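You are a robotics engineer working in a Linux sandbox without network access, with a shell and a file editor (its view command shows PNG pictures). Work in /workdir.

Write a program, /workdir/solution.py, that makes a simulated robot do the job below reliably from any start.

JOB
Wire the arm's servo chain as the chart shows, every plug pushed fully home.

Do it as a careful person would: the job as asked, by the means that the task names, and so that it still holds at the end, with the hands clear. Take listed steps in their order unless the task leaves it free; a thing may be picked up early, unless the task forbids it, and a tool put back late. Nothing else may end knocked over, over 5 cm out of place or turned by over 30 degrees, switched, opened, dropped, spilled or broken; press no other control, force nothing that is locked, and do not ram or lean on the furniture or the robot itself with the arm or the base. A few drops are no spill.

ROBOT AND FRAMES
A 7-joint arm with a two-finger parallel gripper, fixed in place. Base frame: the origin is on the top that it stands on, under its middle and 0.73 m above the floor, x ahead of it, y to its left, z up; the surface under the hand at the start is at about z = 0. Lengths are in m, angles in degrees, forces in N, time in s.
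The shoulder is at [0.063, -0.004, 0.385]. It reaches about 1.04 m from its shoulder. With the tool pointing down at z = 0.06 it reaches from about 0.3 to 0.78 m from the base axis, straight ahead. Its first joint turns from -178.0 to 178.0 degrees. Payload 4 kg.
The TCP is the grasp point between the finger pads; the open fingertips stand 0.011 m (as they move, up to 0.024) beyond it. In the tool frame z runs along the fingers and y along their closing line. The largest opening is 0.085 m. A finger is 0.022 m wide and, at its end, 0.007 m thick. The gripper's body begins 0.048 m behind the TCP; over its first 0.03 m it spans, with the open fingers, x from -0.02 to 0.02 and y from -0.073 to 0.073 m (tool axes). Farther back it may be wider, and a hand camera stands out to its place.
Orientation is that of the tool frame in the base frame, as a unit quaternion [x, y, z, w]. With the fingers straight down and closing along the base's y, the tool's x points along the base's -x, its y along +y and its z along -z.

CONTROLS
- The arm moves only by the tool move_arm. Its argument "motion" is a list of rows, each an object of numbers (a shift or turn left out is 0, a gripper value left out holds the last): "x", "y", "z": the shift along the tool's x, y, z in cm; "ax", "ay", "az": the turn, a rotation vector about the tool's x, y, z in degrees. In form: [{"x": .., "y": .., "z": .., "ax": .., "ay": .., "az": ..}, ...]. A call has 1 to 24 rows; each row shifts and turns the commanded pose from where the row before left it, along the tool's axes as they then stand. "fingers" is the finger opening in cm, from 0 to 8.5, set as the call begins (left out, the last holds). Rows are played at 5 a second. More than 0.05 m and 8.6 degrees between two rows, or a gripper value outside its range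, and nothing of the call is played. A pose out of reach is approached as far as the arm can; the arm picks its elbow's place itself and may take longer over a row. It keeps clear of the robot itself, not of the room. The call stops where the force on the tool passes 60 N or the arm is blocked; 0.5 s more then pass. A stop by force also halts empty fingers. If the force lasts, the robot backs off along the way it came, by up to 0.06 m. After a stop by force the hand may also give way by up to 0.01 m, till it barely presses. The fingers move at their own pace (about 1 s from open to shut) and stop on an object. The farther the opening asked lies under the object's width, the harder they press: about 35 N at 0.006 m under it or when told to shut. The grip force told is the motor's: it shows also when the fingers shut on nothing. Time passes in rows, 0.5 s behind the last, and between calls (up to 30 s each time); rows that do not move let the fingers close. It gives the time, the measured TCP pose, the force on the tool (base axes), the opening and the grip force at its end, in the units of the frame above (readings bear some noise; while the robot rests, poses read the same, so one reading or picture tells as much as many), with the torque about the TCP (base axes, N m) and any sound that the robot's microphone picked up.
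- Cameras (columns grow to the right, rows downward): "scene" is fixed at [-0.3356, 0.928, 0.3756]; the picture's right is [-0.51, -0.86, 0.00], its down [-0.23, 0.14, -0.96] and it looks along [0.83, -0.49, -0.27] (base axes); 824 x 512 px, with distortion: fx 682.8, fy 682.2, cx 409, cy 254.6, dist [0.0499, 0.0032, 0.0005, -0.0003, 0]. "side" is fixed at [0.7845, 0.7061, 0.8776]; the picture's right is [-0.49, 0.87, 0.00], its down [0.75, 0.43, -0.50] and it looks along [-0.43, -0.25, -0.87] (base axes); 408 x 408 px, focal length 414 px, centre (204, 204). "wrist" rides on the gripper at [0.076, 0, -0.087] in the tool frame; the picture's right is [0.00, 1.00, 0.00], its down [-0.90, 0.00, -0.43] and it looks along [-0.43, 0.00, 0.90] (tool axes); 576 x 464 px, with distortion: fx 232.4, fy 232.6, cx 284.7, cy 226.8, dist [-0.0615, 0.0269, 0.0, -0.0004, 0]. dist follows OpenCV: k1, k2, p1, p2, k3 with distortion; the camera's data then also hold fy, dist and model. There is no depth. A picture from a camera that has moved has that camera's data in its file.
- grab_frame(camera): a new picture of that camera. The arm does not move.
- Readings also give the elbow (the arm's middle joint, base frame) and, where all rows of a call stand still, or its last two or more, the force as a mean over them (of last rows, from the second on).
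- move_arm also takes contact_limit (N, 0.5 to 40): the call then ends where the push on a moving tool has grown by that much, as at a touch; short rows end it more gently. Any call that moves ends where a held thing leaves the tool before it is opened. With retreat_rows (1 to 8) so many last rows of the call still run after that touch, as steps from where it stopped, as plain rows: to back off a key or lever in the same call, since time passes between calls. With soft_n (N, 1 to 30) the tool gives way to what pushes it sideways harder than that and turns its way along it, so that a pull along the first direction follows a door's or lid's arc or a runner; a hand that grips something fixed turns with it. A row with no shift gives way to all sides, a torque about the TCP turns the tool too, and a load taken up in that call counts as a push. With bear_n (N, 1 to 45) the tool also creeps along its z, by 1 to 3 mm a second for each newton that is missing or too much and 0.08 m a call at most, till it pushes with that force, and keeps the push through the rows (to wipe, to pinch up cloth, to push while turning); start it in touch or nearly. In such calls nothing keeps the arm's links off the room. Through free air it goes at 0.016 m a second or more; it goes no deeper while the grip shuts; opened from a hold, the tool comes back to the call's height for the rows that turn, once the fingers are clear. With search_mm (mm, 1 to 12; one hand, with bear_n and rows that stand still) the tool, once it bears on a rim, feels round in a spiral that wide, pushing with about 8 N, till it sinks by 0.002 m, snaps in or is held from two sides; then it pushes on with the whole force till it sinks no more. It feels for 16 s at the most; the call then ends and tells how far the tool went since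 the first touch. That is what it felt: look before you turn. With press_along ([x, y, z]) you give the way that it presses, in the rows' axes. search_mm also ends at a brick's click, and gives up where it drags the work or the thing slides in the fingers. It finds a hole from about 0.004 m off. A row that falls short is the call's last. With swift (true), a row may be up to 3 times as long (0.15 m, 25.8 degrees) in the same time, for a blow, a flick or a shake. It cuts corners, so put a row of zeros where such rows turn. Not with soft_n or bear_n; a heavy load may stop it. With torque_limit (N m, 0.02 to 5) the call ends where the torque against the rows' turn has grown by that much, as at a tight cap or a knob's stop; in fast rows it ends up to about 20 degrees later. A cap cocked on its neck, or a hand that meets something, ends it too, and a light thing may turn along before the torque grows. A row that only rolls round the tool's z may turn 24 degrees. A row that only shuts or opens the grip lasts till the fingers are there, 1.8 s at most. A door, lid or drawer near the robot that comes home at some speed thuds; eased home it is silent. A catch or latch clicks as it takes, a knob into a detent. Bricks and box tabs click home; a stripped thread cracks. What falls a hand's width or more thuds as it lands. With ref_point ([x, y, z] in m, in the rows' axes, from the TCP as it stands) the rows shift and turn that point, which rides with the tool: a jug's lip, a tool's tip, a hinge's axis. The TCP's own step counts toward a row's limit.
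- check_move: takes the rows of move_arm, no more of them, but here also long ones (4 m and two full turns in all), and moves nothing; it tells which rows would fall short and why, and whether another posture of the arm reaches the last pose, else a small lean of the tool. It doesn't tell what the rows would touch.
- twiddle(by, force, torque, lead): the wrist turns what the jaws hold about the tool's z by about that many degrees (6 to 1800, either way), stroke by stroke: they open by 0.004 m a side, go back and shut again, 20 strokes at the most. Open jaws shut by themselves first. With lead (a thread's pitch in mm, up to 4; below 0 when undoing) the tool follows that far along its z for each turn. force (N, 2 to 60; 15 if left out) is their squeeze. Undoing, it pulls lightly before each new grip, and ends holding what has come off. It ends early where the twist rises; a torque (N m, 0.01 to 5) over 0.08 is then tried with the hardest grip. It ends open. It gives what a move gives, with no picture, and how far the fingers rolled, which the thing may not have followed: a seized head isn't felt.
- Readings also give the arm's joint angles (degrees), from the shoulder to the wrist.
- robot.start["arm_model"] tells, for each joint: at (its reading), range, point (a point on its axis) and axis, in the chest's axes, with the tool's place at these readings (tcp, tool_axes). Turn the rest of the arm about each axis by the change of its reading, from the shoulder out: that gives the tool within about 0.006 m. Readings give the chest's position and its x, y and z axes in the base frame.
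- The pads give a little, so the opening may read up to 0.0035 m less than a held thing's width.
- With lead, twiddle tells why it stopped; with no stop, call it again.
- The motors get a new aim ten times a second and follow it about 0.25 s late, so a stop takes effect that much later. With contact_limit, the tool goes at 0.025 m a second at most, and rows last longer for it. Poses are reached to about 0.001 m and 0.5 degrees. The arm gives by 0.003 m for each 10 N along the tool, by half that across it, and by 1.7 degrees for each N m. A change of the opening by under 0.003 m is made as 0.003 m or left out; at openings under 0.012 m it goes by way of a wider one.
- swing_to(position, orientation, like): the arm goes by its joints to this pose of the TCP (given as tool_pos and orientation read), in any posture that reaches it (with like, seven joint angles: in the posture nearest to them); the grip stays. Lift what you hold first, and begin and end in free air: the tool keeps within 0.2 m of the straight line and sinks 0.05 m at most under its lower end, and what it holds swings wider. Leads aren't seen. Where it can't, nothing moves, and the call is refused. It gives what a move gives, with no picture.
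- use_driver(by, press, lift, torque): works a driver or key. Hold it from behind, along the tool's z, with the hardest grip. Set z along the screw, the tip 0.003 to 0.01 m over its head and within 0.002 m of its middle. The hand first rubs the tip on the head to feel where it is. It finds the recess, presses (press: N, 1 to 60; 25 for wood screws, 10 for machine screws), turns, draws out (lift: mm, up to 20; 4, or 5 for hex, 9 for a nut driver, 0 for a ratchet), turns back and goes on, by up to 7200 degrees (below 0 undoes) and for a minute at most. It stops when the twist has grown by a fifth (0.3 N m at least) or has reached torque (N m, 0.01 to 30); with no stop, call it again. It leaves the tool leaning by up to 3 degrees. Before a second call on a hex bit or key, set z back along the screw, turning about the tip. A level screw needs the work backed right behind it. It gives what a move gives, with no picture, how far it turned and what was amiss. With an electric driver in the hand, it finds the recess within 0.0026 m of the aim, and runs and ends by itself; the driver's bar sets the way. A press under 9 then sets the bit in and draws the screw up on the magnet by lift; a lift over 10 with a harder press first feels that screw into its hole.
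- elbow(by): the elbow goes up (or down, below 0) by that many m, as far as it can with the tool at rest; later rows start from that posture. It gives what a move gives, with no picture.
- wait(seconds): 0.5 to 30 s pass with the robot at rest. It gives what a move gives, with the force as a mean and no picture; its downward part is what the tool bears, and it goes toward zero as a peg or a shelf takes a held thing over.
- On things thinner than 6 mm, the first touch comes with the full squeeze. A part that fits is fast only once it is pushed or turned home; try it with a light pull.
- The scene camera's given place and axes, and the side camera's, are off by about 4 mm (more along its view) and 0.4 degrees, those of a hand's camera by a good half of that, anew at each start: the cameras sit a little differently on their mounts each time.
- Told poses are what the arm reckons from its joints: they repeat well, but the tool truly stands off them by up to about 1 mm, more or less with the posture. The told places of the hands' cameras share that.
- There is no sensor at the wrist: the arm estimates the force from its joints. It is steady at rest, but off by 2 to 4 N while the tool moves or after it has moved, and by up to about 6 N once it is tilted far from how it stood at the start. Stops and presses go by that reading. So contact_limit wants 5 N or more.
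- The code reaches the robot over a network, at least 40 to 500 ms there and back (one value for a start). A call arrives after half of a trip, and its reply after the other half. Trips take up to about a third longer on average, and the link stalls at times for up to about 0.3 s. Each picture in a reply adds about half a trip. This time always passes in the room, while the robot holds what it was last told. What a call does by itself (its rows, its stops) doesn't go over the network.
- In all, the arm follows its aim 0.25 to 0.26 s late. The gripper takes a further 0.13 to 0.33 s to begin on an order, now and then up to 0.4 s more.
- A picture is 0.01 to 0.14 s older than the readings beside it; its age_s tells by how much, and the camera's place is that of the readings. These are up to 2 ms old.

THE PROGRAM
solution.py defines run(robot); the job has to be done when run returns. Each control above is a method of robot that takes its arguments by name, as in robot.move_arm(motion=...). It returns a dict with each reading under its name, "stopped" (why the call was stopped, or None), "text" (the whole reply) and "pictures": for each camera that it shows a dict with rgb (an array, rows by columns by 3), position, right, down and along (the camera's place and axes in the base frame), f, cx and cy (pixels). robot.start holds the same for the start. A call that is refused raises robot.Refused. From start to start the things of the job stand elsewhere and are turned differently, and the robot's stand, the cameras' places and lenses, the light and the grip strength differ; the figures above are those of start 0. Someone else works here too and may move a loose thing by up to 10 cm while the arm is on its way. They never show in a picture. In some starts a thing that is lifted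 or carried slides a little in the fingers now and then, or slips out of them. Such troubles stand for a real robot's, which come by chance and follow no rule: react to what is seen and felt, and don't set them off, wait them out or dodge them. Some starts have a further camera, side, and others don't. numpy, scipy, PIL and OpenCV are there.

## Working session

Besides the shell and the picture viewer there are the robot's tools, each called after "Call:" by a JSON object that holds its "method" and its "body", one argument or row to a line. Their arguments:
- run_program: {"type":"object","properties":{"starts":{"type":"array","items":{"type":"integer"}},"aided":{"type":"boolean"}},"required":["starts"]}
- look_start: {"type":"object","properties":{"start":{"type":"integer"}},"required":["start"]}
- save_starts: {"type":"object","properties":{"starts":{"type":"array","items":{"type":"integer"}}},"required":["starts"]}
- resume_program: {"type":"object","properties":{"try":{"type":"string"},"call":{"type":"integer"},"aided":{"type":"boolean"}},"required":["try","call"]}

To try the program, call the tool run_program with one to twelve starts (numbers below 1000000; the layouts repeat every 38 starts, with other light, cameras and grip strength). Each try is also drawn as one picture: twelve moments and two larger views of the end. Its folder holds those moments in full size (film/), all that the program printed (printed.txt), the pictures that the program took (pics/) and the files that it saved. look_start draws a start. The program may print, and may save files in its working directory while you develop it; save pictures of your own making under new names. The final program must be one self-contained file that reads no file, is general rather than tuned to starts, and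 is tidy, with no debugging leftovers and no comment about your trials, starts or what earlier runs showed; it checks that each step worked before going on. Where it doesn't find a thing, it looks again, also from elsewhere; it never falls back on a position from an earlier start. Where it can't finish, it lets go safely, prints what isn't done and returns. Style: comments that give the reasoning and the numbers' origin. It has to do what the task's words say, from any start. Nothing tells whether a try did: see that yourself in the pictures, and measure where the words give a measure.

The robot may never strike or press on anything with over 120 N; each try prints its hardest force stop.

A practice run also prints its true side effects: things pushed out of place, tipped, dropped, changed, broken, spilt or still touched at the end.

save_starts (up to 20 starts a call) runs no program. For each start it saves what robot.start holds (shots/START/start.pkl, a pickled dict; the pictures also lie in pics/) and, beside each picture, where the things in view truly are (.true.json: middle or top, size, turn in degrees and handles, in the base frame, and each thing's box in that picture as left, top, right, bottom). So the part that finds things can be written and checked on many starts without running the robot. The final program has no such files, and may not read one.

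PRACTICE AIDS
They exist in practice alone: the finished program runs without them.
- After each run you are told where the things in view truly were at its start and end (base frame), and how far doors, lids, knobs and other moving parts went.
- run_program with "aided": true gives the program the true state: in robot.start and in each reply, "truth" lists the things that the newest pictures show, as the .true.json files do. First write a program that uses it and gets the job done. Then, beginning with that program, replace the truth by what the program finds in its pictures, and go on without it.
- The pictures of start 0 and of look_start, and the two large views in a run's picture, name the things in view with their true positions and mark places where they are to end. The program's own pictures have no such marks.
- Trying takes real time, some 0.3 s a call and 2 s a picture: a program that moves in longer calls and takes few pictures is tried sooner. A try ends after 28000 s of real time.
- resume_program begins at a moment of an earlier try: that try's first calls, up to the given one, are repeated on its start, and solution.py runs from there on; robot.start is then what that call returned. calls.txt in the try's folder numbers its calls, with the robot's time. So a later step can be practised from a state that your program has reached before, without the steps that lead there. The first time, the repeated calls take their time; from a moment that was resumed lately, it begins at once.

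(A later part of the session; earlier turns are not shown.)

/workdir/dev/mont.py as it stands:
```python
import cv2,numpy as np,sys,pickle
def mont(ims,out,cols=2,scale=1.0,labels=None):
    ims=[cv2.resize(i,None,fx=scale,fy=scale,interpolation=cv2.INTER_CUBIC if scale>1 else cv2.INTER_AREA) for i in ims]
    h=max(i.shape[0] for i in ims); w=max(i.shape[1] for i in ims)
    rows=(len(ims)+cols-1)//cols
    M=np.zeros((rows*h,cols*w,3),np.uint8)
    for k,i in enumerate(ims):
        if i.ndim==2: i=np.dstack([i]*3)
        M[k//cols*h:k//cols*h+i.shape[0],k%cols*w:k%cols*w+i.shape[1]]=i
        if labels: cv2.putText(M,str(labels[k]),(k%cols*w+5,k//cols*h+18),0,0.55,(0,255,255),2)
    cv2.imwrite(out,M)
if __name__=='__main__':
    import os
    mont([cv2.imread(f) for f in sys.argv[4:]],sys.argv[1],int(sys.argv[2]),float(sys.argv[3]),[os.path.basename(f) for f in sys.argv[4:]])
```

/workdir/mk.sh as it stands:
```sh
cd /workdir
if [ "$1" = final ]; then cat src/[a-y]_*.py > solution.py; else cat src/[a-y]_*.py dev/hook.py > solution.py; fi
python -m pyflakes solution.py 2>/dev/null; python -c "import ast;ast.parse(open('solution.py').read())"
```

Call:
{"method": "run_program", "body": {
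  "starts": [139,140,141,142,144,146,147,148,149,154,155,156],
  "aided": false
}}

```text
start 139: the program ran to its end; ended at 874 s after 411 calls; force stops 0; side effects: none; picture: runs/034_start139/film.png
truly, at the start (base frame, m): power lead middle [0.518, 0.572, 0.003]; power plug middle [0.558, 0.474, 0.008], turned -171.0 degrees; power plug middle [0.51, 0.466, 0.008], turned -172.0 degrees; bus lead middle [0.457, 0.508, 0.003]; bus plug middle [0.465, 0.401, 0.008], turned 171.0 degrees; bus plug middle [0.418, 0.409, 0.008], turned 171.0 degrees; bus lead middle [0.347, 0.509, 0.003]; bus plug middle [0.378, 0.406, 0.008], turned -176.0 degrees; bus plug middle [0.33, 0.403, 0.008], turned -176.0 degrees; bus lead middle [0.196, 0.486, 0.003]; bus plug middle [0.249, 0.392, 0.008], turned -164.0 degrees; bus plug middle [0.202, 0.379, 0.008], turned -164.0 degrees; bus lead middle [0.088, 0.5, 0.003]; bus plug middle [0.128, 0.4, 0.008], turned -171.0 degrees; bus plug middle [0.081, 0.393, 0.008], turned -171.0 degrees; wiring chart middle [0.386, 0.102, 0.133], turned 165.0 degrees
truly, at the end (base frame, m): power lead middle [0.551, 0.427, 0.022]; power plug middle [0.595, 0.327, 0.042], turned -180.0 degrees; power plug middle [0.507, 0.327, 0.042], turned -180.0 degrees; bus lead middle [0.385, 0.42, 0.024]; bus plug middle [0.473, 0.325, 0.042], turned -180.0 degrees; bus plug middle [0.297, 0.325, 0.042], turned -180.0 degrees; bus lead middle [0.332, 0.424, 0.022]; bus plug middle [0.399, 0.325, 0.042], turned -180.0 degrees; bus plug middle [0.263, 0.325, 0.042], turned -180.0 degrees; bus lead middle [0.281, 0.421, 0.025]; bus plug middle [0.365, 0.325, 0.042], turned -180.0 degrees; bus plug middle [0.195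, 0.325, 0.042], turned 180.0 degrees; bus lead middle [0.127, 0.428, 0.022]; bus plug middle [0.161, 0.325, 0.042], turned -180.0 degrees; bus plug middle [0.093, 0.325, 0.042], turned -180.0 degrees; wiring chart middle [0.386, 0.102, 0.133], turned 165.0 degrees
The chain is wired, all plugs home.

start 140: the program ran to its end; ended at 924 s after 423 calls; force stops 0; side effects: none; picture: runs/034_start140/film.png
truly, at the start (base frame, m): power lead middle [0.637, 0.578, 0.003]; power plug middle [0.607, 0.476, 0.008], turned 151.0 degrees; power plug middle [0.565, 0.499, 0.008], turned 151.0 degrees; bus lead middle [0.416, 0.487, 0.003]; bus plug middle [0.46, 0.388, 0.008], turned -169.0 degrees; bus plug middle [0.412, 0.379, 0.008], turned -169.0 degrees; bus lead middle [0.345, 0.545, 0.003]; bus plug middle [0.374, 0.442, 0.008], turned -177.0 degrees; bus plug middle [0.326, 0.439, 0.008], turned -177.0 degrees; bus lead middle [0.204, 0.504, 0.003]; bus plug middle [0.256, 0.409, 0.008], turned -164.0 degrees; bus plug middle [0.21, 0.396, 0.008], turned -164.0 degrees; bus lead middle [0.028, 0.465, 0.003]; bus plug middle [0.056, 0.362, 0.008], turned -178.0 degrees; bus plug middle [0.008, 0.36, 0.008], turned -178.0 degrees; wiring chart middle [0.35, 0.112, 0.133], turned 173.0 degrees
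truly, at the end (base frame, m): power lead middle [0.551, 0.427, 0.022]; power plug middle [0.595, 0.327, 0.042], turned 180.0 degrees; power plug middle [0.507, 0.327, 0.042], turned 180.0 degrees; bus lead middle [0.385, 0.42, 0.025]; bus plug middle [0.473, 0.326, 0.042], turned -180.0 degrees; bus plug middle [0.297, 0.326, 0.042], turned 179.0 degrees; bus lead middle [0.325, 0.423, 0.021]; bus plug middle [0.399, 0.326, 0.042], turned 180.0 degrees; bus plug middle [0.263, 0.326, 0.042], turned -180.0 degrees; bus lead middle [0.281, 0.421, 0.024]; bus plug middle [0.365, 0.326, 0.042], turned -180.0 degrees; bus plug middle [0.195, 0.326, 0.042], turned 179.0 degrees; bus lead middle [0.127, 0.428, 0.022]; bus plug middle [0.161, 0.326, 0.042], turned -180.0 degrees; bus plug middle [0.093, 0.326, 0.042], turned 180.0 degrees; target cube middle [0.79, 0.281, 0.016], turned -165.0 degrees
The chain is wired, all plugs home.

start 141: the program ran to its end; ended at 768 s after 411 calls; force stops 0; side effects: none; picture: runs/034_start141/film.png
truly, at the start (base frame, m): power lead middle [0.626, 0.026, 0.003]; power plug middle [0.541, -0.036, 0.008], turned 114.0 degrees; power plug middle [0.521, 0.008, 0.008], turned 114.0 degrees; bus lead middle [0.64, 0.13, 0.003]; bus plug middle [0.535, 0.158, 0.008], turned 61.0 degrees; bus plug middle [0.559, 0.199, 0.008], turned 62.0 degrees; bus lead middle [0.613, 0.227, 0.003]; bus plug middle [0.515, 0.27, 0.008], turned 53.0 degrees; bus plug middle [0.543, 0.308, 0.008], turned 53.0 degrees; bus lead middle [0.653, 0.366, 0.003]; bus plug middle [0.546, 0.377, 0.008], turned 71.0 degrees; bus plug middle [0.561, 0.423, 0.008], turned 71.0 degrees; bus lead middle [0.577, 0.471,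 0.003]; bus plug middle [0.473, 0.443, 0.008], turned 92.0 degrees; bus plug middle [0.471, 0.491, 0.008], turned 92.0 degrees; wiring chart middle [0.21, 0.348, 0.133], turned 79.0 degrees
truly, at the end (base frame, m): power lead middle [0.527, 0.049, 0.022]; power plug middle [0.427, 0.005, 0.042], turned 90.0 degrees; power plug middle [0.427, 0.093, 0.042], turned 89.0 degrees; bus lead middle [0.52, 0.215, 0.024]; bus plug middle [0.425, 0.127, 0.042], turned 90.0 degrees; bus plug middle [0.425, 0.303, 0.042], turned 90.0 degrees; bus lead middle [0.524, 0.269, 0.022]; bus plug middle [0.426, 0.201, 0.042], turned 90.0 degrees; bus plug middle [0.425, 0.337, 0.042], turned 90.0 degrees; bus lead middle [0.521, 0.319, 0.025]; bus plug middle [0.425, 0.235, 0.042], turned 90.0 degrees; bus plug middle [0.426, 0.405, 0.042], turned 90.0 degrees; bus lead middle [0.528, 0.473, 0.022]; bus plug middle [0.425, 0.439, 0.042], turned 90.0 degrees; bus plug middle [0.425, 0.507, 0.042], turned 90.0 degrees; target cube middle [0.381, -0.19, 0.016], turned 105.0 degrees
The chain is wired, all plugs home.

start 142: the program ran to its end; ended at 990 s after 446 calls; force stops 0; side effects: none; picture: runs/034_start142/film.png
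truly, at the start (base frame, m): power lead middle [0.886, -0.06, 0.003]; power plug middle [0.857, -0.162, 0.008], turned 151.0 degrees; power plug middle [0.815, -0.139, 0.008], turned 151.0 degrees; bus lead middle [0.796, 0.028, 0.003]; bus plug middle [0.746, -0.067, 0.008], turned 139.0 degrees; bus plug middle [0.709, -0.036, 0.008], turned 139.0 degrees; bus lead middle [0.721, 0.137, 0.003]; bus plug middle [0.708, 0.031, 0.008], turned 160.0 degrees; bus plug middle [0.663, 0.047, 0.008], turned 160.0 degrees; bus lead middle [0.61, 0.236, 0.003]; bus plug middle [0.594, 0.129, 0.008], turned 159.0 degrees; bus plug middle [0.549, 0.147, 0.008], turned 159.0 degrees; bus lead middle [0.601, 0.337, 0.003]; bus plug middle [0.545, 0.245, 0.008], turned 136.0 degrees; bus plug middle [0.511, 0.278, 0.008], turned 136.0 degrees; wiring chart middle [0.481, -0.186, 0.133], turned 132.0 degrees
truly, at the end (base frame, m): power lead middle [0.834, -0.088, 0.023]; power plug middle [0.794, -0.189, 0.043], turned 135.0 degrees; power plug middle [0.732, -0.127, 0.042], turned 134.0 degrees; bus lead middle [0.71, 0.025, 0.026]; bus plug middle [0.706, -0.104, 0.042], turned 135.0 degrees; bus plug middle [0.581, 0.02, 0.042], turned 135.0 degrees; bus lead middle [0.675, 0.066, 0.022]; bus plug middle [0.654, -0.052, 0.042], turned 135.0 degrees; bus plug middle [0.557, 0.044, 0.042], turned 135.0 degrees; bus lead middle [0.637, 0.099, 0.024]; bus plug middle [0.629, -0.028, 0.042], turned 135.0 degrees; bus plug middle [0.509, 0.092, 0.042], turned 135.0 degrees; bus lead middle [0.534, 0.212, 0.022]; bus plug middle [0.485, 0.116, 0.042], turned 135.0 degrees; bus plug middle [0.437, 0.164, 0.042], turned 135.0 degrees; wiring chart middle [0.481, -0.186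, 0.133], turned 132.0 degrees
Looking again: the plug did not go in as it was held.
The chain is wired, all plugs home.

start 144: the program ran to its end; ended at 796 s after 411 calls; force stops 0; side effects: none; picture: runs/034_start144/film.png
truly, at the start (base frame, m): power lead middle [0.505, 0.534, 0.003]; power plug middle [0.566, 0.447, 0.008], turned -158.0 degrees; power plug middle [0.522, 0.429, 0.008], turned -158.0 degrees; bus lead middle [0.473, 0.466, 0.005]; bus plug middle [0.514, 0.366, 0.008], turned -175.0 degrees; bus plug middle [0.467, 0.361, 0.008], turned -175.0 degrees; bus lead middle [0.365, 0.543, 0.003]; bus plug middle [0.385, 0.438, 0.008], turned 178.0 degrees; bus plug middle [0.337, 0.44, 0.008], turned 178.0 degrees; bus lead middle [0.256, 0.484, 0.003]; bus plug middle [0.237, 0.379, 0.008], turned 157.0 degrees; bus plug middle [0.193, 0.398, 0.008], turned 157.0 degrees; bus lead middle [0.024, 0.477, 0.003]; bus plug middle [0.07, 0.38, 0.008], turned -168.0 degrees; bus plug middle [0.023, 0.37, 0.008], turned -168.0 degrees; board spacer middle [-0.135, 0.46, 0.008], turned 90.0 degrees
truly, at the end (base frame, m): power lead middle [0.553, 0.427, 0.022]; power plug middle [0.595, 0.327, 0.042], turned -180.0 degrees; power plug middle [0.507, 0.327, 0.042], turned 180.0 degrees; bus lead middle [0.381, 0.421, 0.027]; bus plug middle [0.473, 0.326, 0.042], turned -180.0 degrees; bus plug middle [0.297, 0.326, 0.042], turned 180.0 degrees; bus lead middle [0.331, 0.424, 0.022]; bus plug middle [0.399, 0.326, 0.042], turned 180.0 degrees; bus plug middle [0.263, 0.326, 0.042], turned 180.0 degrees; bus lead middle [0.281, 0.421, 0.024]; bus plug middle [0.365, 0.326, 0.042], turned -180.0 degrees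; bus plug middle [0.195, 0.326, 0.042], turned 180.0 degrees; bus lead middle [0.127, 0.428, 0.022]; bus plug middle [0.161, 0.326, 0.042], turned -180.0 degrees; bus plug middle [0.093, 0.325, 0.042], turned -180.0 degrees; target cube middle [0.79, 0.281, 0.016], turned -165.0 degrees
The chain is wired, all plugs home.

start 146: the program ran to its end; ended at 1047 s after 562 calls; force stops 0; side effects: none; picture: runs/034_start146/film.png
truly, at the start (base frame, m): power lead middle [0.943, -0.063, 0.003]; power plug middle [0.87, -0.14, 0.008], turned 124.0 degrees; power plug middle [0.843, -0.1, 0.008], turned 124.0 degrees; bus lead middle [0.848, 0.084, 0.003]; bus plug middle [0.765, 0.016, 0.008], turned 116.0 degrees; bus plug middle [0.744, 0.059, 0.008], turned 116.0 degrees; bus lead middle [0.749, 0.106, 0.003]; bus plug middle [0.657, 0.05, 0.008], turned 109.0 degrees; bus plug middle [0.642, 0.095, 0.008], turned 109.0 degrees; bus lead middle [0.619, 0.235, 0.003]; bus plug middle [0.56, 0.145, 0.008], turned 134.0 degrees; bus plug middle [0.527, 0.18, 0.008], turned 134.0 degrees; bus lead middle [0.638, 0.335, 0.003]; bus plug middle [0.563, 0.258, 0.008], turned 123.0 degrees; bus plug middle [0.537, 0.298, 0.008], turned 123.0 degrees; ballast slug middle [0.325, 0.375, 0.015], turned 45.0 degrees
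truly, at the end (base frame, m): power lead middle [0.833, -0.087, 0.023]; power plug middle [0.794, -0.189, 0.042], turned 136.0 degrees; power plug middle [0.731, -0.127, 0.042], turned 135.0 degrees; bus lead middle [0.71, 0.025, 0.024]; bus plug middle [0.706, -0.104, 0.042], turned 135.0 degrees; bus plug middle [0.581, 0.02, 0.042], turned 135.0 degrees; bus lead middle [0.675, 0.066, 0.022]; bus plug middle [0.654, -0.052, 0.042], turned 135.0 degrees; bus plug middle [0.557, 0.044, 0.042], turned 135.0 degrees; bus lead middle [0.637, 0.1, 0.025]; bus plug middle [0.63, -0.028, 0.042], turned 135.0 degrees; bus plug middle [0.509, 0.092, 0.042], turned 135.0 degrees; bus lead middle [0.533, 0.213, 0.023]; bus plug middle [0.485, 0.116, 0.042], turned 135.0 degrees; bus plug middle [0.437, 0.165, 0.042], turned 135.0 degrees; target cube middle [0.899, -0.36, 0.016], turned 150.0 degrees
Looking again: the plug did not go in as it was held.
Looking again: the plug did not go in as it was held.
The chain is wired, all plugs home.

start 147: the program ran to its end; ended at 1049 s after 483 calls; force stops 0; side effects: none; picture: runs/034_start147/film.png
truly, at the start (base frame, m): power lead middle [0.638, 0.529, 0.003]; power plug middle [0.626, 0.424, 0.008], turned 161.0 degrees; power plug middle [0.581, 0.44, 0.008], turned 161.0 degrees; bus lead middle [0.523, 0.476, 0.003]; bus plug middle [0.488, 0.375, 0.008], turned 148.0 degrees; bus plug middle [0.447, 0.4, 0.008], turned 148.0 degrees; bus lead middle [0.378, 0.5, 0.003]; bus plug middle [0.342, 0.399, 0.008], turned 148.0 degrees; bus plug middle [0.301, 0.425, 0.008], turned 148.0 degrees; bus lead middle [0.231, 0.532, 0.003]; bus plug middle [0.205, 0.428, 0.008], turned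 153.0 degrees; bus plug middle [0.163, 0.449, 0.008], turned 153.0 degrees; bus lead middle [0.152, 0.623, 0.002]; bus plug middle [0.152, 0.515, 0.008], turned 167.0 degrees; bus plug middle [0.105, 0.526, 0.008], turned 167.0 degrees; board spacer middle [-0.135, 0.46, 0.008], turned 90.0 degrees
truly, at the end (base frame, m): power lead middle [0.551, 0.427, 0.022]; power plug middle [0.595, 0.327, 0.042], turned 180.0 degrees; power plug middle [0.507, 0.327, 0.042], turned 179.0 degrees; bus lead middle [0.384, 0.42, 0.026]; bus plug middle [0.473, 0.325, 0.042], turned -180.0 degrees; bus plug middle [0.297, 0.325, 0.042], turned 180.0 degrees; bus lead middle [0.331, 0.424, 0.022]; bus plug middle [0.399, 0.325, 0.042], turned -180.0 degrees; bus plug middle [0.263, 0.325, 0.042], turned 180.0 degrees; bus lead middle [0.28, 0.421, 0.024]; bus plug middle [0.365, 0.325, 0.042], turned -180.0 degrees; bus plug middle [0.195, 0.325, 0.042], turned -180.0 degrees; bus lead middle [0.127, 0.428, 0.022]; bus plug middle [0.161, 0.326, 0.042], turned -180.0 degrees; bus plug middle [0.093, 0.325, 0.042], turned -180.0 degrees; wiring chart middle [0.388, 0.111, 0.133], turned -168.0 degrees
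The chain is wired, all plugs home.

start 148: the program ran to its end; ended at 960 s after 493 calls; force stops 0; side effects: none; picture: runs/034_start148/film.png
truly, at the start (base frame, m): power lead middle [0.646, -0.036, 0.003]; power plug middle [0.545, -0.008, 0.008], turned 61.0 degrees; power plug middle [0.568, 0.035, 0.008], turned 61.0 degrees; bus lead middle [0.634, 0.195, 0.003]; bus plug middle [0.552, 0.125, 0.008], turned 118.0 degrees; bus plug middle [0.53, 0.168, 0.008], turned 118.0 degrees; bus lead middle [0.574, 0.3, 0.003]; bus plug middle [0.468, 0.281, 0.008], turned 87.0 degrees; bus plug middle [0.471, 0.329, 0.008], turned 87.0 degrees; bus lead middle [0.574, 0.467, 0.004]; bus plug middle [0.484, 0.404, 0.008], turned 112.0 degrees; bus plug middle [0.47, 0.45, 0.008], turned 113.0 degrees; bus lead middle [0.622, 0.535, 0.004]; bus plug middle [0.522, 0.516, 0.008], turned 82.0 degrees; bus plug middle [0.514, 0.552, 0.008], turned 96.0 degrees; wiring chart middle [0.22, 0.322, 0.133], turned 93.0 degrees
truly, at the end (base frame, m): power lead middle [0.527, 0.049, 0.022]; power plug middle [0.427, 0.005, 0.042], turned 90.0 degrees; power plug middle [0.427, 0.093, 0.042], turned 90.0 degrees; bus lead middle [0.52, 0.216, 0.024]; bus plug middle [0.425, 0.127, 0.042], turned 90.0 degrees; bus plug middle [0.425, 0.303, 0.042], turned 90.0 degrees; bus lead middle [0.524, 0.269, 0.022]; bus plug middle [0.425, 0.201, 0.042], turned 90.0 degrees; bus plug middle [0.425, 0.337, 0.042], turned 90.0 degrees; bus lead middle [0.521, 0.319, 0.024]; bus plug middle [0.425, 0.235, 0.042], turned 90.0 degrees; bus plug middle [0.426, 0.405, 0.042], turned 90.0 degrees; bus lead middle [0.528, 0.472, 0.022]; bus plug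 middle [0.425, 0.439, 0.042], turned 90.0 degrees; bus plug middle [0.425, 0.507, 0.042], turned 90.0 degrees; target cube middle [0.381, -0.19, 0.016], turned 105.0 degrees
Looking again: the fingers did not close on the lead alone.
The chain is wired, all plugs home.

start 149: the program ran to its end; ended at 1370 s after 529 calls; force stops 0; side effects: none; picture: runs/034_start149/film.png
truly, at the start (base frame, m): power lead middle [0.663, 0.091, 0.003]; power plug middle [0.586, 0.018, 0.008], turned 120.0 degrees; power plug middle [0.562, 0.06, 0.008], turned 120.0 degrees; bus lead middle [0.572, 0.092, 0.003]; bus plug middle [0.471, 0.064, 0.008], turned 55.0 degrees; bus plug middle [0.499, 0.103, 0.008], turned 55.0 degrees; bus lead middle [0.565, 0.235, 0.003]; bus plug middle [0.459, 0.216, 0.008], turned 87.0 degrees; bus plug middle [0.461, 0.264, 0.008], turned 87.0 degrees; bus lead middle [0.582, 0.469, 0.004]; bus plug middle [0.49, 0.418, 0.008], turned 104.0 degrees; bus plug middle [0.473, 0.462, 0.008], turned 106.0 degrees; bus lead middle [0.613, 0.51, 0.018]; bus plug middle [0.513, 0.537, 0.009], turned -12.0 degrees; bus plug middle [0.528, 0.572, 0.008], turned 141.0 degrees; target cube middle [0.557, -0.19, 0.016], turned 87.0 degrees
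truly, at the end (base frame, m): power lead middle [0.527, 0.049, 0.022]; power plug middle [0.427, 0.005, 0.042], turned 90.0 degrees; power plug middle [0.427, 0.093, 0.042], turned 90.0 degrees; bus lead middle [0.512, 0.235, 0.023]; bus plug middle [0.425, 0.127, 0.042], turned 90.0 degrees; bus plug middle [0.426, 0.303, 0.042], turned 90.0 degrees; bus lead middle [0.523, 0.26, 0.021]; bus plug middle [0.426, 0.201, 0.042], turned 90.0 degrees; bus plug middle [0.425, 0.337, 0.042], turned 90.0 degrees; bus lead middle [0.521, 0.319, 0.024]; bus plug middle [0.425, 0.235, 0.042], turned 90.0 degrees; bus plug middle [0.425, 0.405, 0.042], turned 90.0 degrees; bus lead middle [0.578, 0.438, 0.005]; bus plug middle [0.503, 0.493, 0.008], turned 37.0 degrees; bus plug middle [0.478, 0.476, 0.009], turned 83.0 degrees; target cube middle [0.381, -0.19, 0.016], turned 105.0 degrees
Looking again: the plug lay on its side.
Not done: 3 OUT to 4 IN is not plugged in.

start 154: the program ran to its end; ended at 1525 s after 602 calls; force stops 0; side effects: none; picture: runs/034_start154/film.png
truly, at the start (base frame, m): power lead middle [0.62, -0.047, 0.003]; power plug middle [0.519, -0.014, 0.008], turned 59.0 degrees; power plug middle [0.544, 0.027, 0.008], turned 59.0 degrees; bus lead middle [0.667, 0.115, 0.003]; bus plug middle [0.562, 0.136, 0.008], turned 66.0 degrees; bus plug middle [0.581, 0.18, 0.008], turned 66.0 degrees; bus lead middle [0.614, 0.325, 0.004]; bus plug middle [0.513, 0.277, 0.008], turned 107.0 degrees; bus plug middle [0.513, 0.319, 0.008], turned 108.0 degrees; bus lead middle [0.587, 0.385, 0.004]; bus plug middle [0.479, 0.392, 0.008], turned 76.0 degrees; bus plug middle [0.493, 0.432, 0.008], turned 76.0 degrees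; bus lead middle [0.659, 0.593, 0.003]; bus plug middle [0.591, 0.509, 0.008], turned 128.0 degrees; bus plug middle [0.562, 0.547, 0.008], turned 128.0 degrees; wiring chart middle [0.246, 0.181, 0.133], turned 88.0 degrees
truly, at the end (base frame, m): power lead middle [0.527, 0.049, 0.022]; power plug middle [0.427, 0.005, 0.042], turned 90.0 degrees; power plug middle [0.427, 0.093, 0.042], turned 90.0 degrees; bus lead middle [0.519, 0.211, 0.022]; bus plug middle [0.425, 0.127, 0.042], turned 90.0 degrees; bus plug middle [0.425, 0.303, 0.042], turned 90.0 degrees; bus lead middle [0.524, 0.268, 0.024]; bus plug middle [0.426, 0.201, 0.042], turned 90.0 degrees; bus plug middle [0.425, 0.337, 0.042], turned 90.0 degrees; bus lead middle [0.52, 0.323, 0.023]; bus plug middle [0.425, 0.235, 0.042], turned 90.0 degrees; bus plug middle [0.426, 0.405, 0.042], turned 89.0 degrees; bus lead middle [0.528, 0.473, 0.022]; bus plug middle [0.425, 0.439, 0.042], turned 90.0 degrees; bus plug middle [0.425, 0.507, 0.042], turned 90.0 degrees; wiring chart middle [0.246, 0.181, 0.133], turned 88.0 degrees
Looking again: the fingers did not close on the lead alone.
The chain is wired, all plugs home.

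start 155: the program ran to its end; ended at 803 s after 412 calls; force stops 0; side effects: none; picture: runs/034_start155/film.png
truly, at the start (base frame, m): power lead middle [0.697, -0.078, 0.003]; power plug middle [0.592, -0.067, 0.008], turned 71.0 degrees; power plug middle [0.607, -0.022, 0.008], turned 71.0 degrees; bus lead middle [0.675, 0.035, 0.003]; bus plug middle [0.572, 0.063, 0.008], turned 62.0 degrees; bus plug middle [0.594, 0.105, 0.008], turned 62.0 degrees; bus lead middle [0.569, 0.157, 0.003]; bus plug middle [0.462, 0.16, 0.008], turned 75.0 degrees; bus plug middle [0.474, 0.206, 0.008], turned 75.0 degrees; bus lead middle [0.578, 0.354, 0.003]; bus plug middle [0.497, 0.284, 0.008], turned 118.0 degrees; bus plug middle [0.474, 0.326, 0.008], turned 118.0 degrees; bus lead middle [0.599, 0.431, 0.003]; bus plug middle [0.496, 0.4, 0.008], turned 93.0 degrees; bus plug middle [0.493, 0.448, 0.008], turned 93.0 degrees; wiring chart middle [0.239, 0.264, 0.133], turned 86.0 degrees
truly, at the end (base frame, m): power lead middle [0.527, -0.051, 0.022]; power plug middle [0.427, -0.095, 0.042], turned 90.0 degrees; power plug middle [0.427, -0.007, 0.042], turned 90.0 degrees; bus lead middle [0.519, 0.115, 0.022]; bus plug middle [0.426, 0.027, 0.042], turned 90.0 degrees; bus plug middle [0.425, 0.203, 0.042], turned 90.0 degrees; bus lead middle [0.524, 0.168, 0.022]; bus plug middle [0.426, 0.101, 0.042], turned 90.0 degrees; bus plug middle [0.425, 0.237, 0.042], turned 90.0 degrees; bus lead middle [0.521, 0.22, 0.024]; bus plug middle [0.425, 0.135, 0.042], turned 90.0 degrees; bus plug middle [0.425, 0.305, 0.042], turned 90.0 degrees; bus lead middle [0.528, 0.373, 0.023]; bus plug middle [0.425, 0.339, 0.042],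 turned 90.0 degrees; bus plug middle [0.425, 0.407, 0.042], turned 90.0 degrees; target cube middle [0.381, -0.29, 0.016], turned 105.0 degrees
The chain is wired, all plugs home.

start 156: the program ran to its end; ended at 854 s after 412 calls; force stops 0; side effects: none; picture: runs/034_start156/film.png
truly, at the start (base frame, m): power lead middle [0.694, 0.092, 0.003]; power plug middle [0.625, 0.013, 0.008], turned 126.0 degrees; power plug middle [0.596, 0.052, 0.008], turned 126.0 degrees; bus lead middle [0.607, 0.126, 0.003]; bus plug middle [0.496, 0.122, 0.008], turned 62.0 degrees; bus plug middle [0.519, 0.164, 0.008], turned 62.0 degrees; bus lead middle [0.622, 0.29, 0.003]; bus plug middle [0.521, 0.254, 0.008], turned 97.0 degrees; bus plug middle [0.515, 0.301, 0.008], turned 97.0 degrees; bus lead middle [0.579, 0.388, 0.003]; bus plug middle [0.476, 0.363, 0.008], turned 95.0 degrees; bus plug middle [0.473, 0.406, 0.008], turned 88.0 degrees; bus lead middle [0.621, 0.458, 0.003]; bus plug middle [0.513, 0.474, 0.008], turned 69.0 degrees; bus plug middle [0.533, 0.517, 0.008], turned 69.0 degrees; wiring chart middle [0.192, 0.315, 0.133], turned 96.0 degrees
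truly, at the end (base frame, m): power lead middle [0.527, 0.049, 0.022]; power plug middle [0.427, 0.005, 0.042], turned 90.0 degrees; power plug middle [0.427, 0.093, 0.042], turned 90.0 degrees; bus lead middle [0.518, 0.226, 0.025]; bus plug middle [0.425, 0.127, 0.042], turned 90.0 degrees; bus plug middle [0.425, 0.303, 0.042], turned 90.0 degrees; bus lead middle [0.524, 0.269, 0.022]; bus plug middle [0.425, 0.201, 0.042], turned 90.0 degrees; bus plug middle [0.425, 0.337, 0.042], turned 90.0 degrees; bus lead middle [0.521, 0.32, 0.025]; bus plug middle [0.425, 0.235, 0.042], turned 90.0 degrees; bus plug middle [0.425, 0.405, 0.042], turned 90.0 degrees; bus lead middle [0.528, 0.473, 0.023]; bus plug middle [0.425, 0.439, 0.042], turned 90.0 degrees; bus plug middle [0.425, 0.507, 0.042], turned 90.0 degrees; target cube middle [0.381, -0.19, 0.016], turned 105.0 degrees
The chain is wired, all plugs home.
```

```bash
cd /workdir && ls runs/034_start149 && cat runs/034_start149/printed.txt && ls runs/034_start149/pics | wc -l && ls runs/034_start149/pics | tail -5 && wc -l runs/034_start149/calls.txt && sed -n 1,8p runs/034_start149/calls.txt && cat dev/hook.py | head -150
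```

```text
calls.txt
film
film.png
pics
printed.txt
solution.py
Looking again: the plug lay on its side.
Not done: 3 OUT to 4 IN is not plugged in.
314
578_wrist.png
580_wrist.json
580_wrist.png
582_wrist.json
582_wrist.png
529 runs/034_start149/calls.txt
1 1.3 s move_arm
2 7.1 s move_arm
3 8.3 s elbow
4 8.4 s grab_frame
5 10.5 s move_arm
6 10.7 s grab_frame
7 12.9 s move_arm
8 13.0 s grab_frame


# ---- development hooks
import pickle as _pk, time as _tm, traceback as _tb
_run=run
def run(robot):
    L=dict(pics=[],ev=[]); F=open('trace.txt','w'); st={'truth':None,'clock':0}
    def say(*a):
        F.write('%6.1f '%st['clock']+' '.join(str(x) for x in a)+'\n'); F.flush()
    def f6(p): return '(%.1f %.1f %.1f|%.0f %.0f %.0f)'%(*(np.array(p[:3])*1e3),*np.degrees(p[3:6]))
    def picture(self):
        o=self.robot.grab_frame(camera='wrist'); p=o['pictures']['wrist']
        st['truth']=o.get('truth')
        if 'heard' in o['text']: say(' !pic',[l for l in o['text'].splitlines() if 'heard' in l])
        L['pics'].append(dict({k:v for k,v in p.items() if k!='rgb'},truth=o.get('truth'),frame=self.frame.copy(),mount=self.mount.copy(),tool=self.pose,opening=self.opening,clock=st['clock']))
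        return p
    Arm.picture=picture
    om=Arm.move
    def move(self,*poses,**k):
        r=om(self,*poses,**k); st['clock']=self.reply['clock']
        if k.get('pressing') or not r or self.heard or np.linalg.norm(self.pose[:3]-self.goal[:3])>0.005:
            if not r or any('snap' not in h for h in self.heard): say(' !'+('stop%.0f'%np.linalg.norm(self.force) if not r else '')+','.join(h[7:] for h in self.heard))
            say('   mv',f6(self.goal),'at',f6(self.pose),'F',np.round(self.force,1),'w %.1f'%(self.opening*1e3),self.reply['stopped'] or '',self.heard or '')
        return r
    Arm.move=move
    def wrapm(cls,name,fn):
        o=getattr(cls,name)
        def w(self,*a,**k):
            n0=len(L['pics']); t=_tm.process_time()
            if name=='push_home': st['verbose']=True
            try: r=o(self,*a,**k)
            except Retry as e:
                say(name,'RETRY',e,'pics',n0,len(L['pics'])); raise
            finally: st['verbose']=False
            fn(self,a,r,n0,_tm.process_time()-t); return r
        setattr(cls,name,w)
    def sv(self,a,r,n0,t):
        L['ev'].append(dict(kind='survey',pics=(n0,len(L['pics'])),seated={k:(p.plug.colour,p.plug.pose) for k,p in self.seats.items()},holds={k:p.hold for k,p in self.seats.items()},chart=self.chart,leads=[([(p.colour,p.pose,p.socket,p.fit) for p in l.plugs],l.cable,l.cost) for l in self.leads]))
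        say('survey',len([e for e in L['ev'] if e['kind']=='survey'])-1,'pics',n0,len(L['pics']),'cpu %.0f'%t,'q3=%.0f'%self.arm.reply['joint angles'][2],'costs',[round(l.cost) for l in self.leads],[sorted(l.sockets) for l in self.leads if l.sockets],'gaps',' '.join('%d:%.1f'%(k,p.gap*1e3) for k,p in self.seats.items()))
        if len(L['pics'])-n0>5: say(' re%d'%((len(L['pics'])-n0)//5-1)+('' if len(self.leads)==5 else 'L%d'%len(self.leads)))
    wrapm(Job,'survey',sv)
    def lc(self,a,r,n0,t):
        L['ev'].append(dict(kind='close',pics=(n0,len(L['pics'])),colour=r.colour,guess=a[0].pose,pose=r.pose)); say(' close',f6(r.pose),'pics',n0)
    wrapm(Job,'look_closely',lc)
    wrapm(Job,'next_move',lambda self,a,r,n0,t: say('next','%d<-(%.0f %.0f %.0f|%.0f)'%(r[2],*(r[1].pose[:3]*1e3),np.degrees(r[1].pose[3]))))
    wrapm(Job,'take',lambda self,a,r,n0,t: say(' take p%.0f r%.0f o%.0f c%.1f w%.1f'%(*np.degrees(a[0].pose[4:]),a[0].opening*1e3,a[0].cost,self.arm.opening*1e3)+(' e%.0f,%.0f,%.0f'%tuple(turn_z(-a[0].pose[3])@a[0].entry*1e3) if a[0].entry.any() else '')))
    wrapm(Job,'plug_in',lambda *a: None)
    wrapm(Job,'push_again',lambda self,a,*r: say(' AGAIN%d g%.1f'%(a[0].plug.socket,a[0].gap*1e3)))
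    wrapm(Job,'pull_out',lambda self,a,*r: say(' PULLED%d'%a[0].plug.socket))
    wrapm(Job,'shift',lambda self,a,r,n0,t: say(' shifted to',f6(self.arm.goal)))
    wrapm(Job,'swing',lambda self,a,r,n0,t: say(' SWUNG',f6(a[0].pose),f6(a[1])))
    def inhand(arm,tag):
        arm.picture(); t=st['truth']
        if not t: return
        best=None
        for th in (t if isinstance(t,list) else t['things']):
            if th['name'] in('bus plug','power plug'):
                c=seen_from(arm.frame,np.array([th['centre']]))[0]
                d=(c-arm.pose[:3])@tool_axes(arm.pose)
                if best is None or np.linalg.norm(d-(0,0,.02))<np.linalg.norm(best[0]-(0,0,.02)): best=d,np.degrees(wrap(np.radians(th['yaw']-90)-arm.frame[2]-arm.pose[3])),th['tilt']
        if best: say(' %s#%d'%(tag,len(L['pics'])-1),'[%.0f %.0f %.0f y%.0f t%.0f]'%(*(best[0]*1e3),best[1],best[2]))
    ot=Job.take
    def tk(self,*a,**k):
        return ot(self,*a,**k)
    Job.take=tk
    op=Job.push_home
    def ph(self,*a,**k):
        inhand(self.arm,'pre'); return op(self,*a,**k)
    Job.push_home=ph
    wrapm(Job,'press',lambda self,a,r,n0,t: say(' '+r[0]+('%.0f'%(r[1]*1e3) if r[0]!='home' else '')))
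    wrapm(Job,'press_afresh',lambda self,a,r,n0,t: say(' afreshed'))
    def sq(self,a,r,n0,t):
        say(' SQ%.1f'%((r[2]-a[0][2])*1e3) if r is not a[0] else ' noSQ'); inhand(self.arm,'sq')
    wrapm(Job,"square_up",sq)
    wrapm(Job,'turn_over',lambda self,a,r,n0,t: say(' TURNED',f6(self.arm.goal)))
    if globals().get('EXPERIMENT'): EXPERIMENT(locals())
    try: _run(robot)
    except Exception:
        say(_tb.format_exc()); print('CRASH')
    finally: _pk.dump(L,open('log.pkl','wb'))
```

View /workdir/runs/034_start149/film.png

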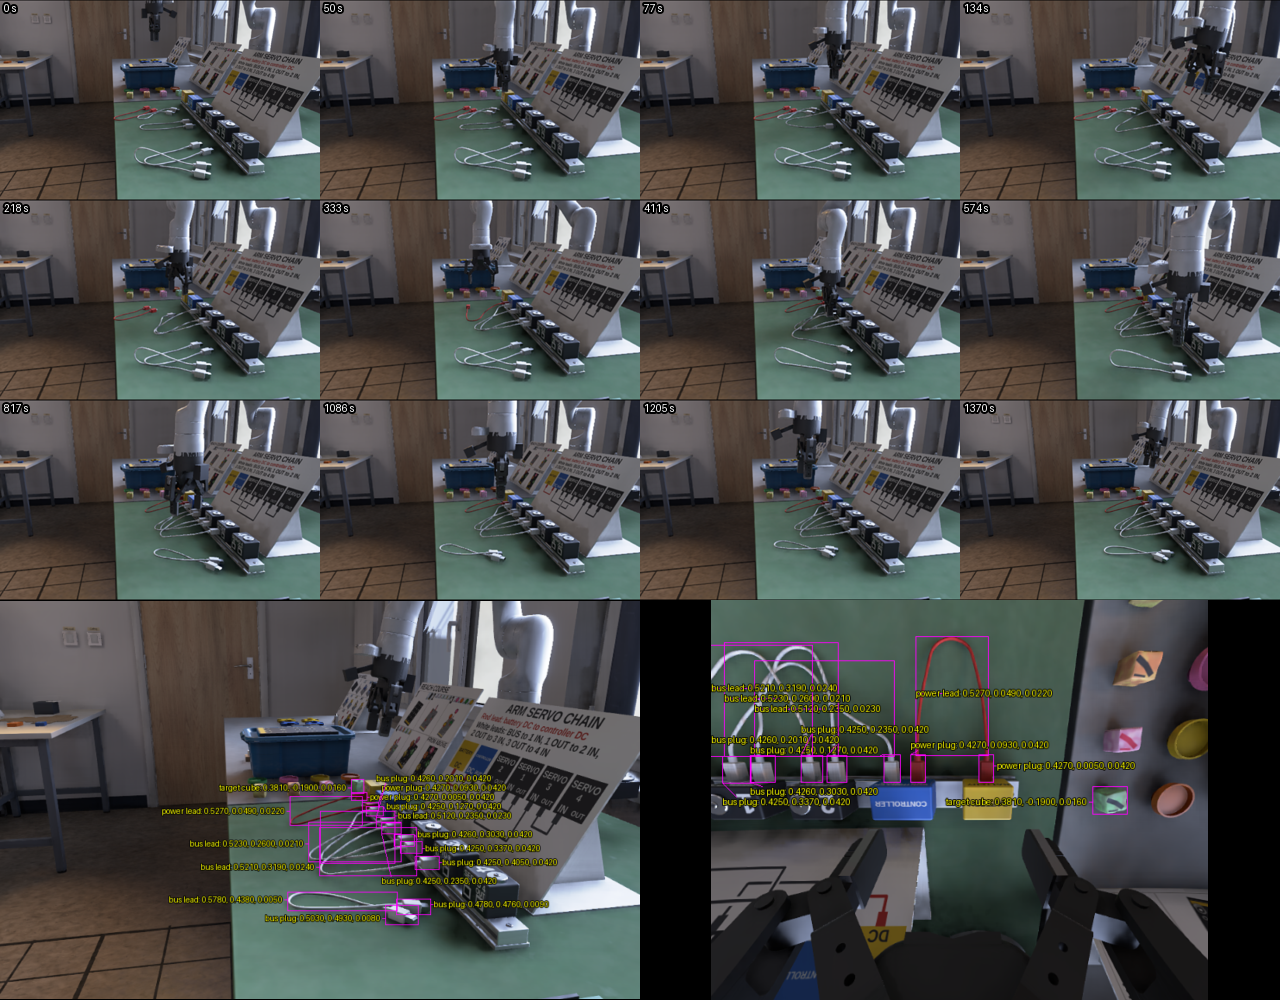

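```bash
cd /workdir && sh mk.sh && cat dev/top.py && cat dev/lib.py && cat tr.sh
```

```text
from lib import *
# python top.py RUN k1 k2 ... : full-bench top views of surveys (rail at the bottom, y grows to the left)
def top(r,k,px=0.0009,z=0.01,lines=True):
    vs=r.views(k)[:5]
    xs=np.arange(0.36,-0.02,-px); ys=np.arange(0.66,-0.10,-px)
    P=plane((0,0,z),(0,1,0),(1,0,0),ys,xs)
    best=np.full(P.shape[:2],9.); im=np.zeros(P.shape[:2]+(3,),np.float32)
    for v in vs:
        d=np.linalg.norm(P[...,:2]-(v.position[:2]-(0.05,0)),axis=-1)+9*(v.sample(v.clear,P)<0.99)
        m=d<best; im[m]=v.sample(v.rgb,P)[m]; best[m]=d[m]
    im=np.ascontiguousarray(np.clip(im[...,::-1],0,255).astype(np.uint8))
    cols=[(0,255,255),(255,0,0),(255,0,255),(0,140,255),(255,255,0),(0,255,0)]
    for (pl,cab,c),col in zip(r.surveys[k]['leads'] if lines else [],cols):
        for q in cab[::2]: cv2.circle(im,(int((0.66-q[1])/px),int((0.36-q[0])/px)),1,col,-1)
    cv2.putText(im,'s%d'%k,(5,20),0,0.6,(0,255,255),2)
    return im
if __name__=='__main__':
    ims=[];r=None
    for a in sys.argv[1:]:
        if 'start' in a: r=Run(a)
        else: ims.append(top(r,int(a),px=0.0012))
    if len(ims)%2: ims.append(ims[0]*0)
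    cv2.imwrite('/workdir/m.png',np.vstack([np.hstack(ims[i:i+2]) for i in range(0,len(ims),2)]))
import glob,sys,pickle,time,json
sys.path.insert(0,'/workdir/dev')
from mont import mont
_src=''.join(open(f).read() for f in sorted(glob.glob('/workdir/src/[a-y]_*.py')))
open('/workdir/dev/sol.py','w').write(_src)
import sol
from sol import *
def true_plugs(truths,frame):
    out={}
    for t in truths:
        if not t: continue
        for th in (t if isinstance(t,list) else t['things']):
            if th['name'] in('bus plug','power plug'):
                c=seen_from(frame,np.array([th['centre']]))[0]; yaw=wrap(np.radians(th['yaw']-90)-frame[2])
                c=c+heading(yaw)*(0.0025 if th['name']=='bus plug' else 0.001)
                out[tuple(th['centre'])]=('white' if th['name']=='bus plug' else 'red',c,yaw,th['tilt'],th['size'],th['foot_top_z'])
    return list(out.values())
def draw_plug(im,v,pose,col=(0,0,255),sc=1,off=(0,0)):
    p=Plug('white',pose); c=grid([-1,1],[-1,1],[-1,1])
    px=((v.project(pose[:3]+(c*BODY_HALF)@p.axes.T)-off+0.5)*sc-0.5)
    if np.abs(px).max()>5000: return
    for i,j in itertools.combinations(range(8),2):
        if np.abs(c[i]-c[j]).sum()==2: cv2.line(im,tuple((px[i]*16).astype(int)),tuple((px[j]*16).astype(int)),col,1,cv2.LINE_AA,4)
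def crop(v,c,half=24,sc=5,img=None):
    o=np.round(v.project(c)).astype(int)-half
    src=np.clip(v.rgb[...,::-1],0,255) if img is None else np.dstack([img]*3)*255
    src=cv2.copyMakeBorder(src.astype(np.uint8),200,200,200,200,0)
    o=np.clip(o,-200,500)
    return cv2.resize(src[o[1]+200:o[1]+200+2*half,o[0]+200:o[0]+200+2*half],None,fx=sc,fy=sc,interpolation=cv2.INTER_CUBIC),o
import os
class Run:
    def __init__(s,name):
        s.d=f'/workdir/runs/{name}'; s.L=pickle.load(open(s.d+'/log.pkl','rb'))
        s.files=[f for f in sorted(glob.glob(s.d+'/pics/*_wrist.png'),key=lambda f:int(os.path.basename(f).split('_')[0])) if not os.path.basename(f).startswith('000')]
        s.surveys=[e for e in s.L['ev'] if e['kind']=='survey']
    def pic(s,i): return dict(s.L['pics'][i],rgb=cv2.imread(s.files[i])[...,::-1].copy())
    def view(s,i,on_hand=True):
        p=s.pic(i); return View(p,p['frame'],p['mount'],on_hand)
    def views(s,k): return [s.view(i) for i in range(*s.surveys[k]['pics'])]
    def truth(s,a,b): return true_plugs([p['truth'] for p in s.L['pics'][a:b]],s.L['pics'][a]['frame'])
    def drawn(s,k,which=2,lines=True):
        v=s.views(k)[which]; im=v.rgb[...,::-1].astype(np.uint8).copy()
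        cols=[(0,255,255),(255,0,0),(255,0,255),(0,140,255),(255,255,0),(0,255,0)]
        for (pl,cab,c),col in zip(s.surveys[k]['leads'] if lines else [],cols):
            for q in v.project(cab[::2]):
                if abs(q).max()<2000: cv2.circle(im,tuple(np.round(q).astype(int)),1,col,-1)
        return im
# only the steps that were not plain
for r in "$@"; do echo "== $r"; grep -v -e survey -e '   mv' -e ' close' /workdir/runs/$r/trace.txt | cut -c8-100 | sed 's/take p-\?0 r-\?0 o32 c-\?0.0/take/; s/plug_in RETRY.*//; s/ pics.*//' | tr '\n' ';' | sed -E 's/ take( p-?[0-9]+ r-?[0-9]+ o26 c[01].[0-9])? w1[56].[0-9]; stuck-?[01]; AGAIN[0-9] g[0-9.]+;//g' | sed 's/next /\n/g' | sed 's/ y-\?[012] t\(8[89]\|9[0-4]\)\]/]/g' | grep -v -E '^[0-9]+<-[^;]*; take( p-?[0-9]+ r-?0 o[0-9]+ c0.[0-4])? w1[56].[0-9];( pre#[0-9]+ \[-?[0-9] -?[01] (19|2[0123])\];)? home;$' | grep -v -E '^[0-9]+<-[^;]*; take( p-?[0-9]+ r-?0 o[0-9]+ c0.[0-4])? w1[56].[0-9]; home;$' | sed -E 's/ take( p-?[0-9]+ r-?[0-9]+ o26 c[01].[0-9])? w1[56].[0-9]; stuck-?[0-3]; AGAIN[0-9] g[0-9.]+;//g' | cut -c1-330; done
```

Call:
{"method": "run_program", "body": {
  "starts": [149],
  "aided": true
}}

```text
start 149: the program ran to its end; ended at 1357 s after 626 calls; force stops 0; side effects: none; picture: runs/035_start149/film.png
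truly, at the start (base frame, m): power lead middle [0.663, 0.091, 0.003]; power plug middle [0.586, 0.018, 0.008], turned 120.0 degrees; power plug middle [0.562, 0.06, 0.008], turned 120.0 degrees; bus lead middle [0.572, 0.092, 0.003]; bus plug middle [0.471, 0.064, 0.008], turned 55.0 degrees; bus plug middle [0.499, 0.103, 0.008], turned 55.0 degrees; bus lead middle [0.565, 0.235, 0.003]; bus plug middle [0.459, 0.216, 0.008], turned 87.0 degrees; bus plug middle [0.461, 0.264, 0.008], turned 87.0 degrees; bus lead middle [0.582, 0.469, 0.004]; bus plug middle [0.49, 0.418, 0.008], turned 104.0 degrees; bus plug middle [0.473, 0.462, 0.008], turned 106.0 degrees; bus lead middle [0.613, 0.51, 0.018]; bus plug middle [0.513, 0.537, 0.009], turned -12.0 degrees; bus plug middle [0.528, 0.572, 0.008], turned 141.0 degrees; target cube middle [0.557, -0.19, 0.016], turned 87.0 degrees
truly, at the end (base frame, m): power lead middle [0.527, 0.049, 0.022]; power plug middle [0.427, 0.005, 0.042], turned 90.0 degrees; power plug middle [0.427, 0.093, 0.042], turned 89.0 degrees; bus lead middle [0.513, 0.231, 0.025]; bus plug middle [0.425, 0.127, 0.042], turned 90.0 degrees; bus plug middle [0.426, 0.303, 0.042], turned 90.0 degrees; bus lead middle [0.524, 0.269, 0.022]; bus plug middle [0.426, 0.201, 0.042], turned 90.0 degrees; bus plug middle [0.425, 0.337, 0.042], turned 90.0 degrees; bus lead middle [0.521, 0.319, 0.025]; bus plug middle [0.425, 0.235, 0.042], turned 90.0 degrees; bus plug middle [0.426, 0.405, 0.042], turned 90.0 degrees; bus lead middle [0.528, 0.472, 0.022]; bus plug middle [0.425, 0.439, 0.042], turned 90.0 degrees; bus plug middle [0.426, 0.507, 0.042], turned 90.0 degrees; target cube middle [0.381, -0.19, 0.016], turned 105.0 degrees
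Looking again: the fingers did not close on the lead alone.
Looking again: the fingers did not close on the lead alone.
Looking again: the fingers did not close on the lead alone.
Looking again: the plug is no longer where it was seen.
Looking again: the fingers did not close on the lead alone.
Looking again: the plug is no longer where it was seen.
The chain is wired, all plugs home.
```

```bash
cd /workdir && sh tr.sh 035_start149; cat runs/034_start149/pics/578_wrist.json | head -c 900; echo; python - <<'E'
import re
L=[l.split() for l in open('/workdir/runs/034_start149/calls.txt')]
s=''
for l in L:
    s+={'move_arm':'m','grab_frame':'G','elbow':'e'}[l[3]]
    if int(l[0])%50==0: s+=' [%s %s]\n'%(l[0],l[1])
print(s)
E
ls runs/034_start149/pics | grep png | tr '\n' ' ' | sed 's/_wrist.png//g'
```

```text
== 035_start149
 take p-15 r15 o32 c1.2 w1.7; SWUNG (214.4 489.7 31.2|-26 -15 15) (228.4 529.8 31.2|-6 -15 15);
4<-(77 413 8|13); take w16.1; pre#66 [-6 0 21 y-0 t95]; home;
8<-(115 564 8|-18);
8<-(236 501 8|171);
8<-(238 502 8|171);
8<-(220 499 29|166);look_closely RETRY the plug is no longer where it was seen;;
9<-(269 496 8|144);
8<-(245 511 -0|161);look_closely RETRY the plug is no longer where it was seen;;
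9<-(270 500 8|146); take p0 r8 o20 c1.3 w2.4; shifted to (175.5 495.4 188.7|-7 0 8);
8<-(113 558 8|-38); take p0 r8 o13 c1.6 w3.1 e0,24,7; shifted to (166.8 505.0 188.8|-50 0 8); re2;
9<-(101 511 8|-64); take p0 r0 o13 c0.5 w2.9; shifted to (117.4 478.3 190.1|-64 0 0);
9<-(146 511 8|-73); take w16.1; pre#149 [-7 -0 21]; home;
{"position": [0.4641, 0.2634, 0.3003], "right": [-0.002, -1.0, -0.0012], "down": [-0.9637, 0.0016, 0.267], "along": [-0.267, 0.0016, -0.9637], "f": 232.4, "cx": 284.7, "cy": 226.8, "fy": 232.6, "dist": [-0.0615, 0.0269, 0.0, -0.0004, 0], "model": "radial", "age_s": 0.125}
mmeGmGmGmGmGmGmGmGmGmGmGmeGmGmmmmmmmmmmmmGmGmGmGmG [50 86.5]
meGmGmmmmmmmmmmmmGmGmGmGmGmeGmGmmmmmmmmmmmGmGmGmGm [100 203.0]
GmeGmGmmmmmmmmmmmmGmGmGmGmGmeGmGmmmmmmmmmmmmGmGmGm [150 310.1]
GmGmeGmGmmmmmmmmmmmmGmGmGmGmGmeGmGmmmmmmmmmmmmGmGm [200 430.0]
GmGmGmeGmGmmmmmmmmmmmmGmGmGmGmGmemmmmmmmmGmGmGmGmG [250 550.2]
meGmGmmmmmmmGmGmGmGmGmGmGmGmGmGmemmmmmmmmGmGmGmGmG [300 706.0]
mGmGmGmGmGmemmmmmmmmGmGmGmGmGmemmmmmmmmGmGmGmGmGmG [350 875.6]
mGmGmGmGmemmmmmmmmGmGmGmGmGmemmmmmmmmGmGmGmGmGmemm [400 1016.2]
mmmmmmGmGmGmGmGmemmmmmmmmGmGmGmGmGmemmmmmmmmGmGmGm [450 1151.8]
GmGmemmmmmmmmGmGmGmGmGmemmmmmmmmGmGmGmGmGmemmmmmmm [500 1306.0]
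mGmGmGmGmGmemmmmmmmmGmGmGmGmG
000_scene.png 000_side.png 000 005 007 010 012 014 017 019 022 024 026 029 033 035 052 054 057 059 061 065 067 084 086 088 090 093 097 099 114 116 118 120 122 126 128 143 145 147 149 151 155 157 171 174 176 178 180 184 186 200 202 204 207 209 213 215 229 231 233 235 238 242 244 258 260 262 264 266 278 280 283 285 287 290 293 301 303 306 308 310 312 314 317 319 321 333 335 337 339 341 344 346 348 350 352 364 366 368 370 372 384 386 388 390 392 395 397 399 401 403 415 417 419 421 423 435 437 439 441 443 455 457 459 461 463 475 477 479 481 483 495 497 499 501 503 514 517 519 521 523 534 536 538 540 542 554 556 558 560 562 574 576 578 580 582 
```

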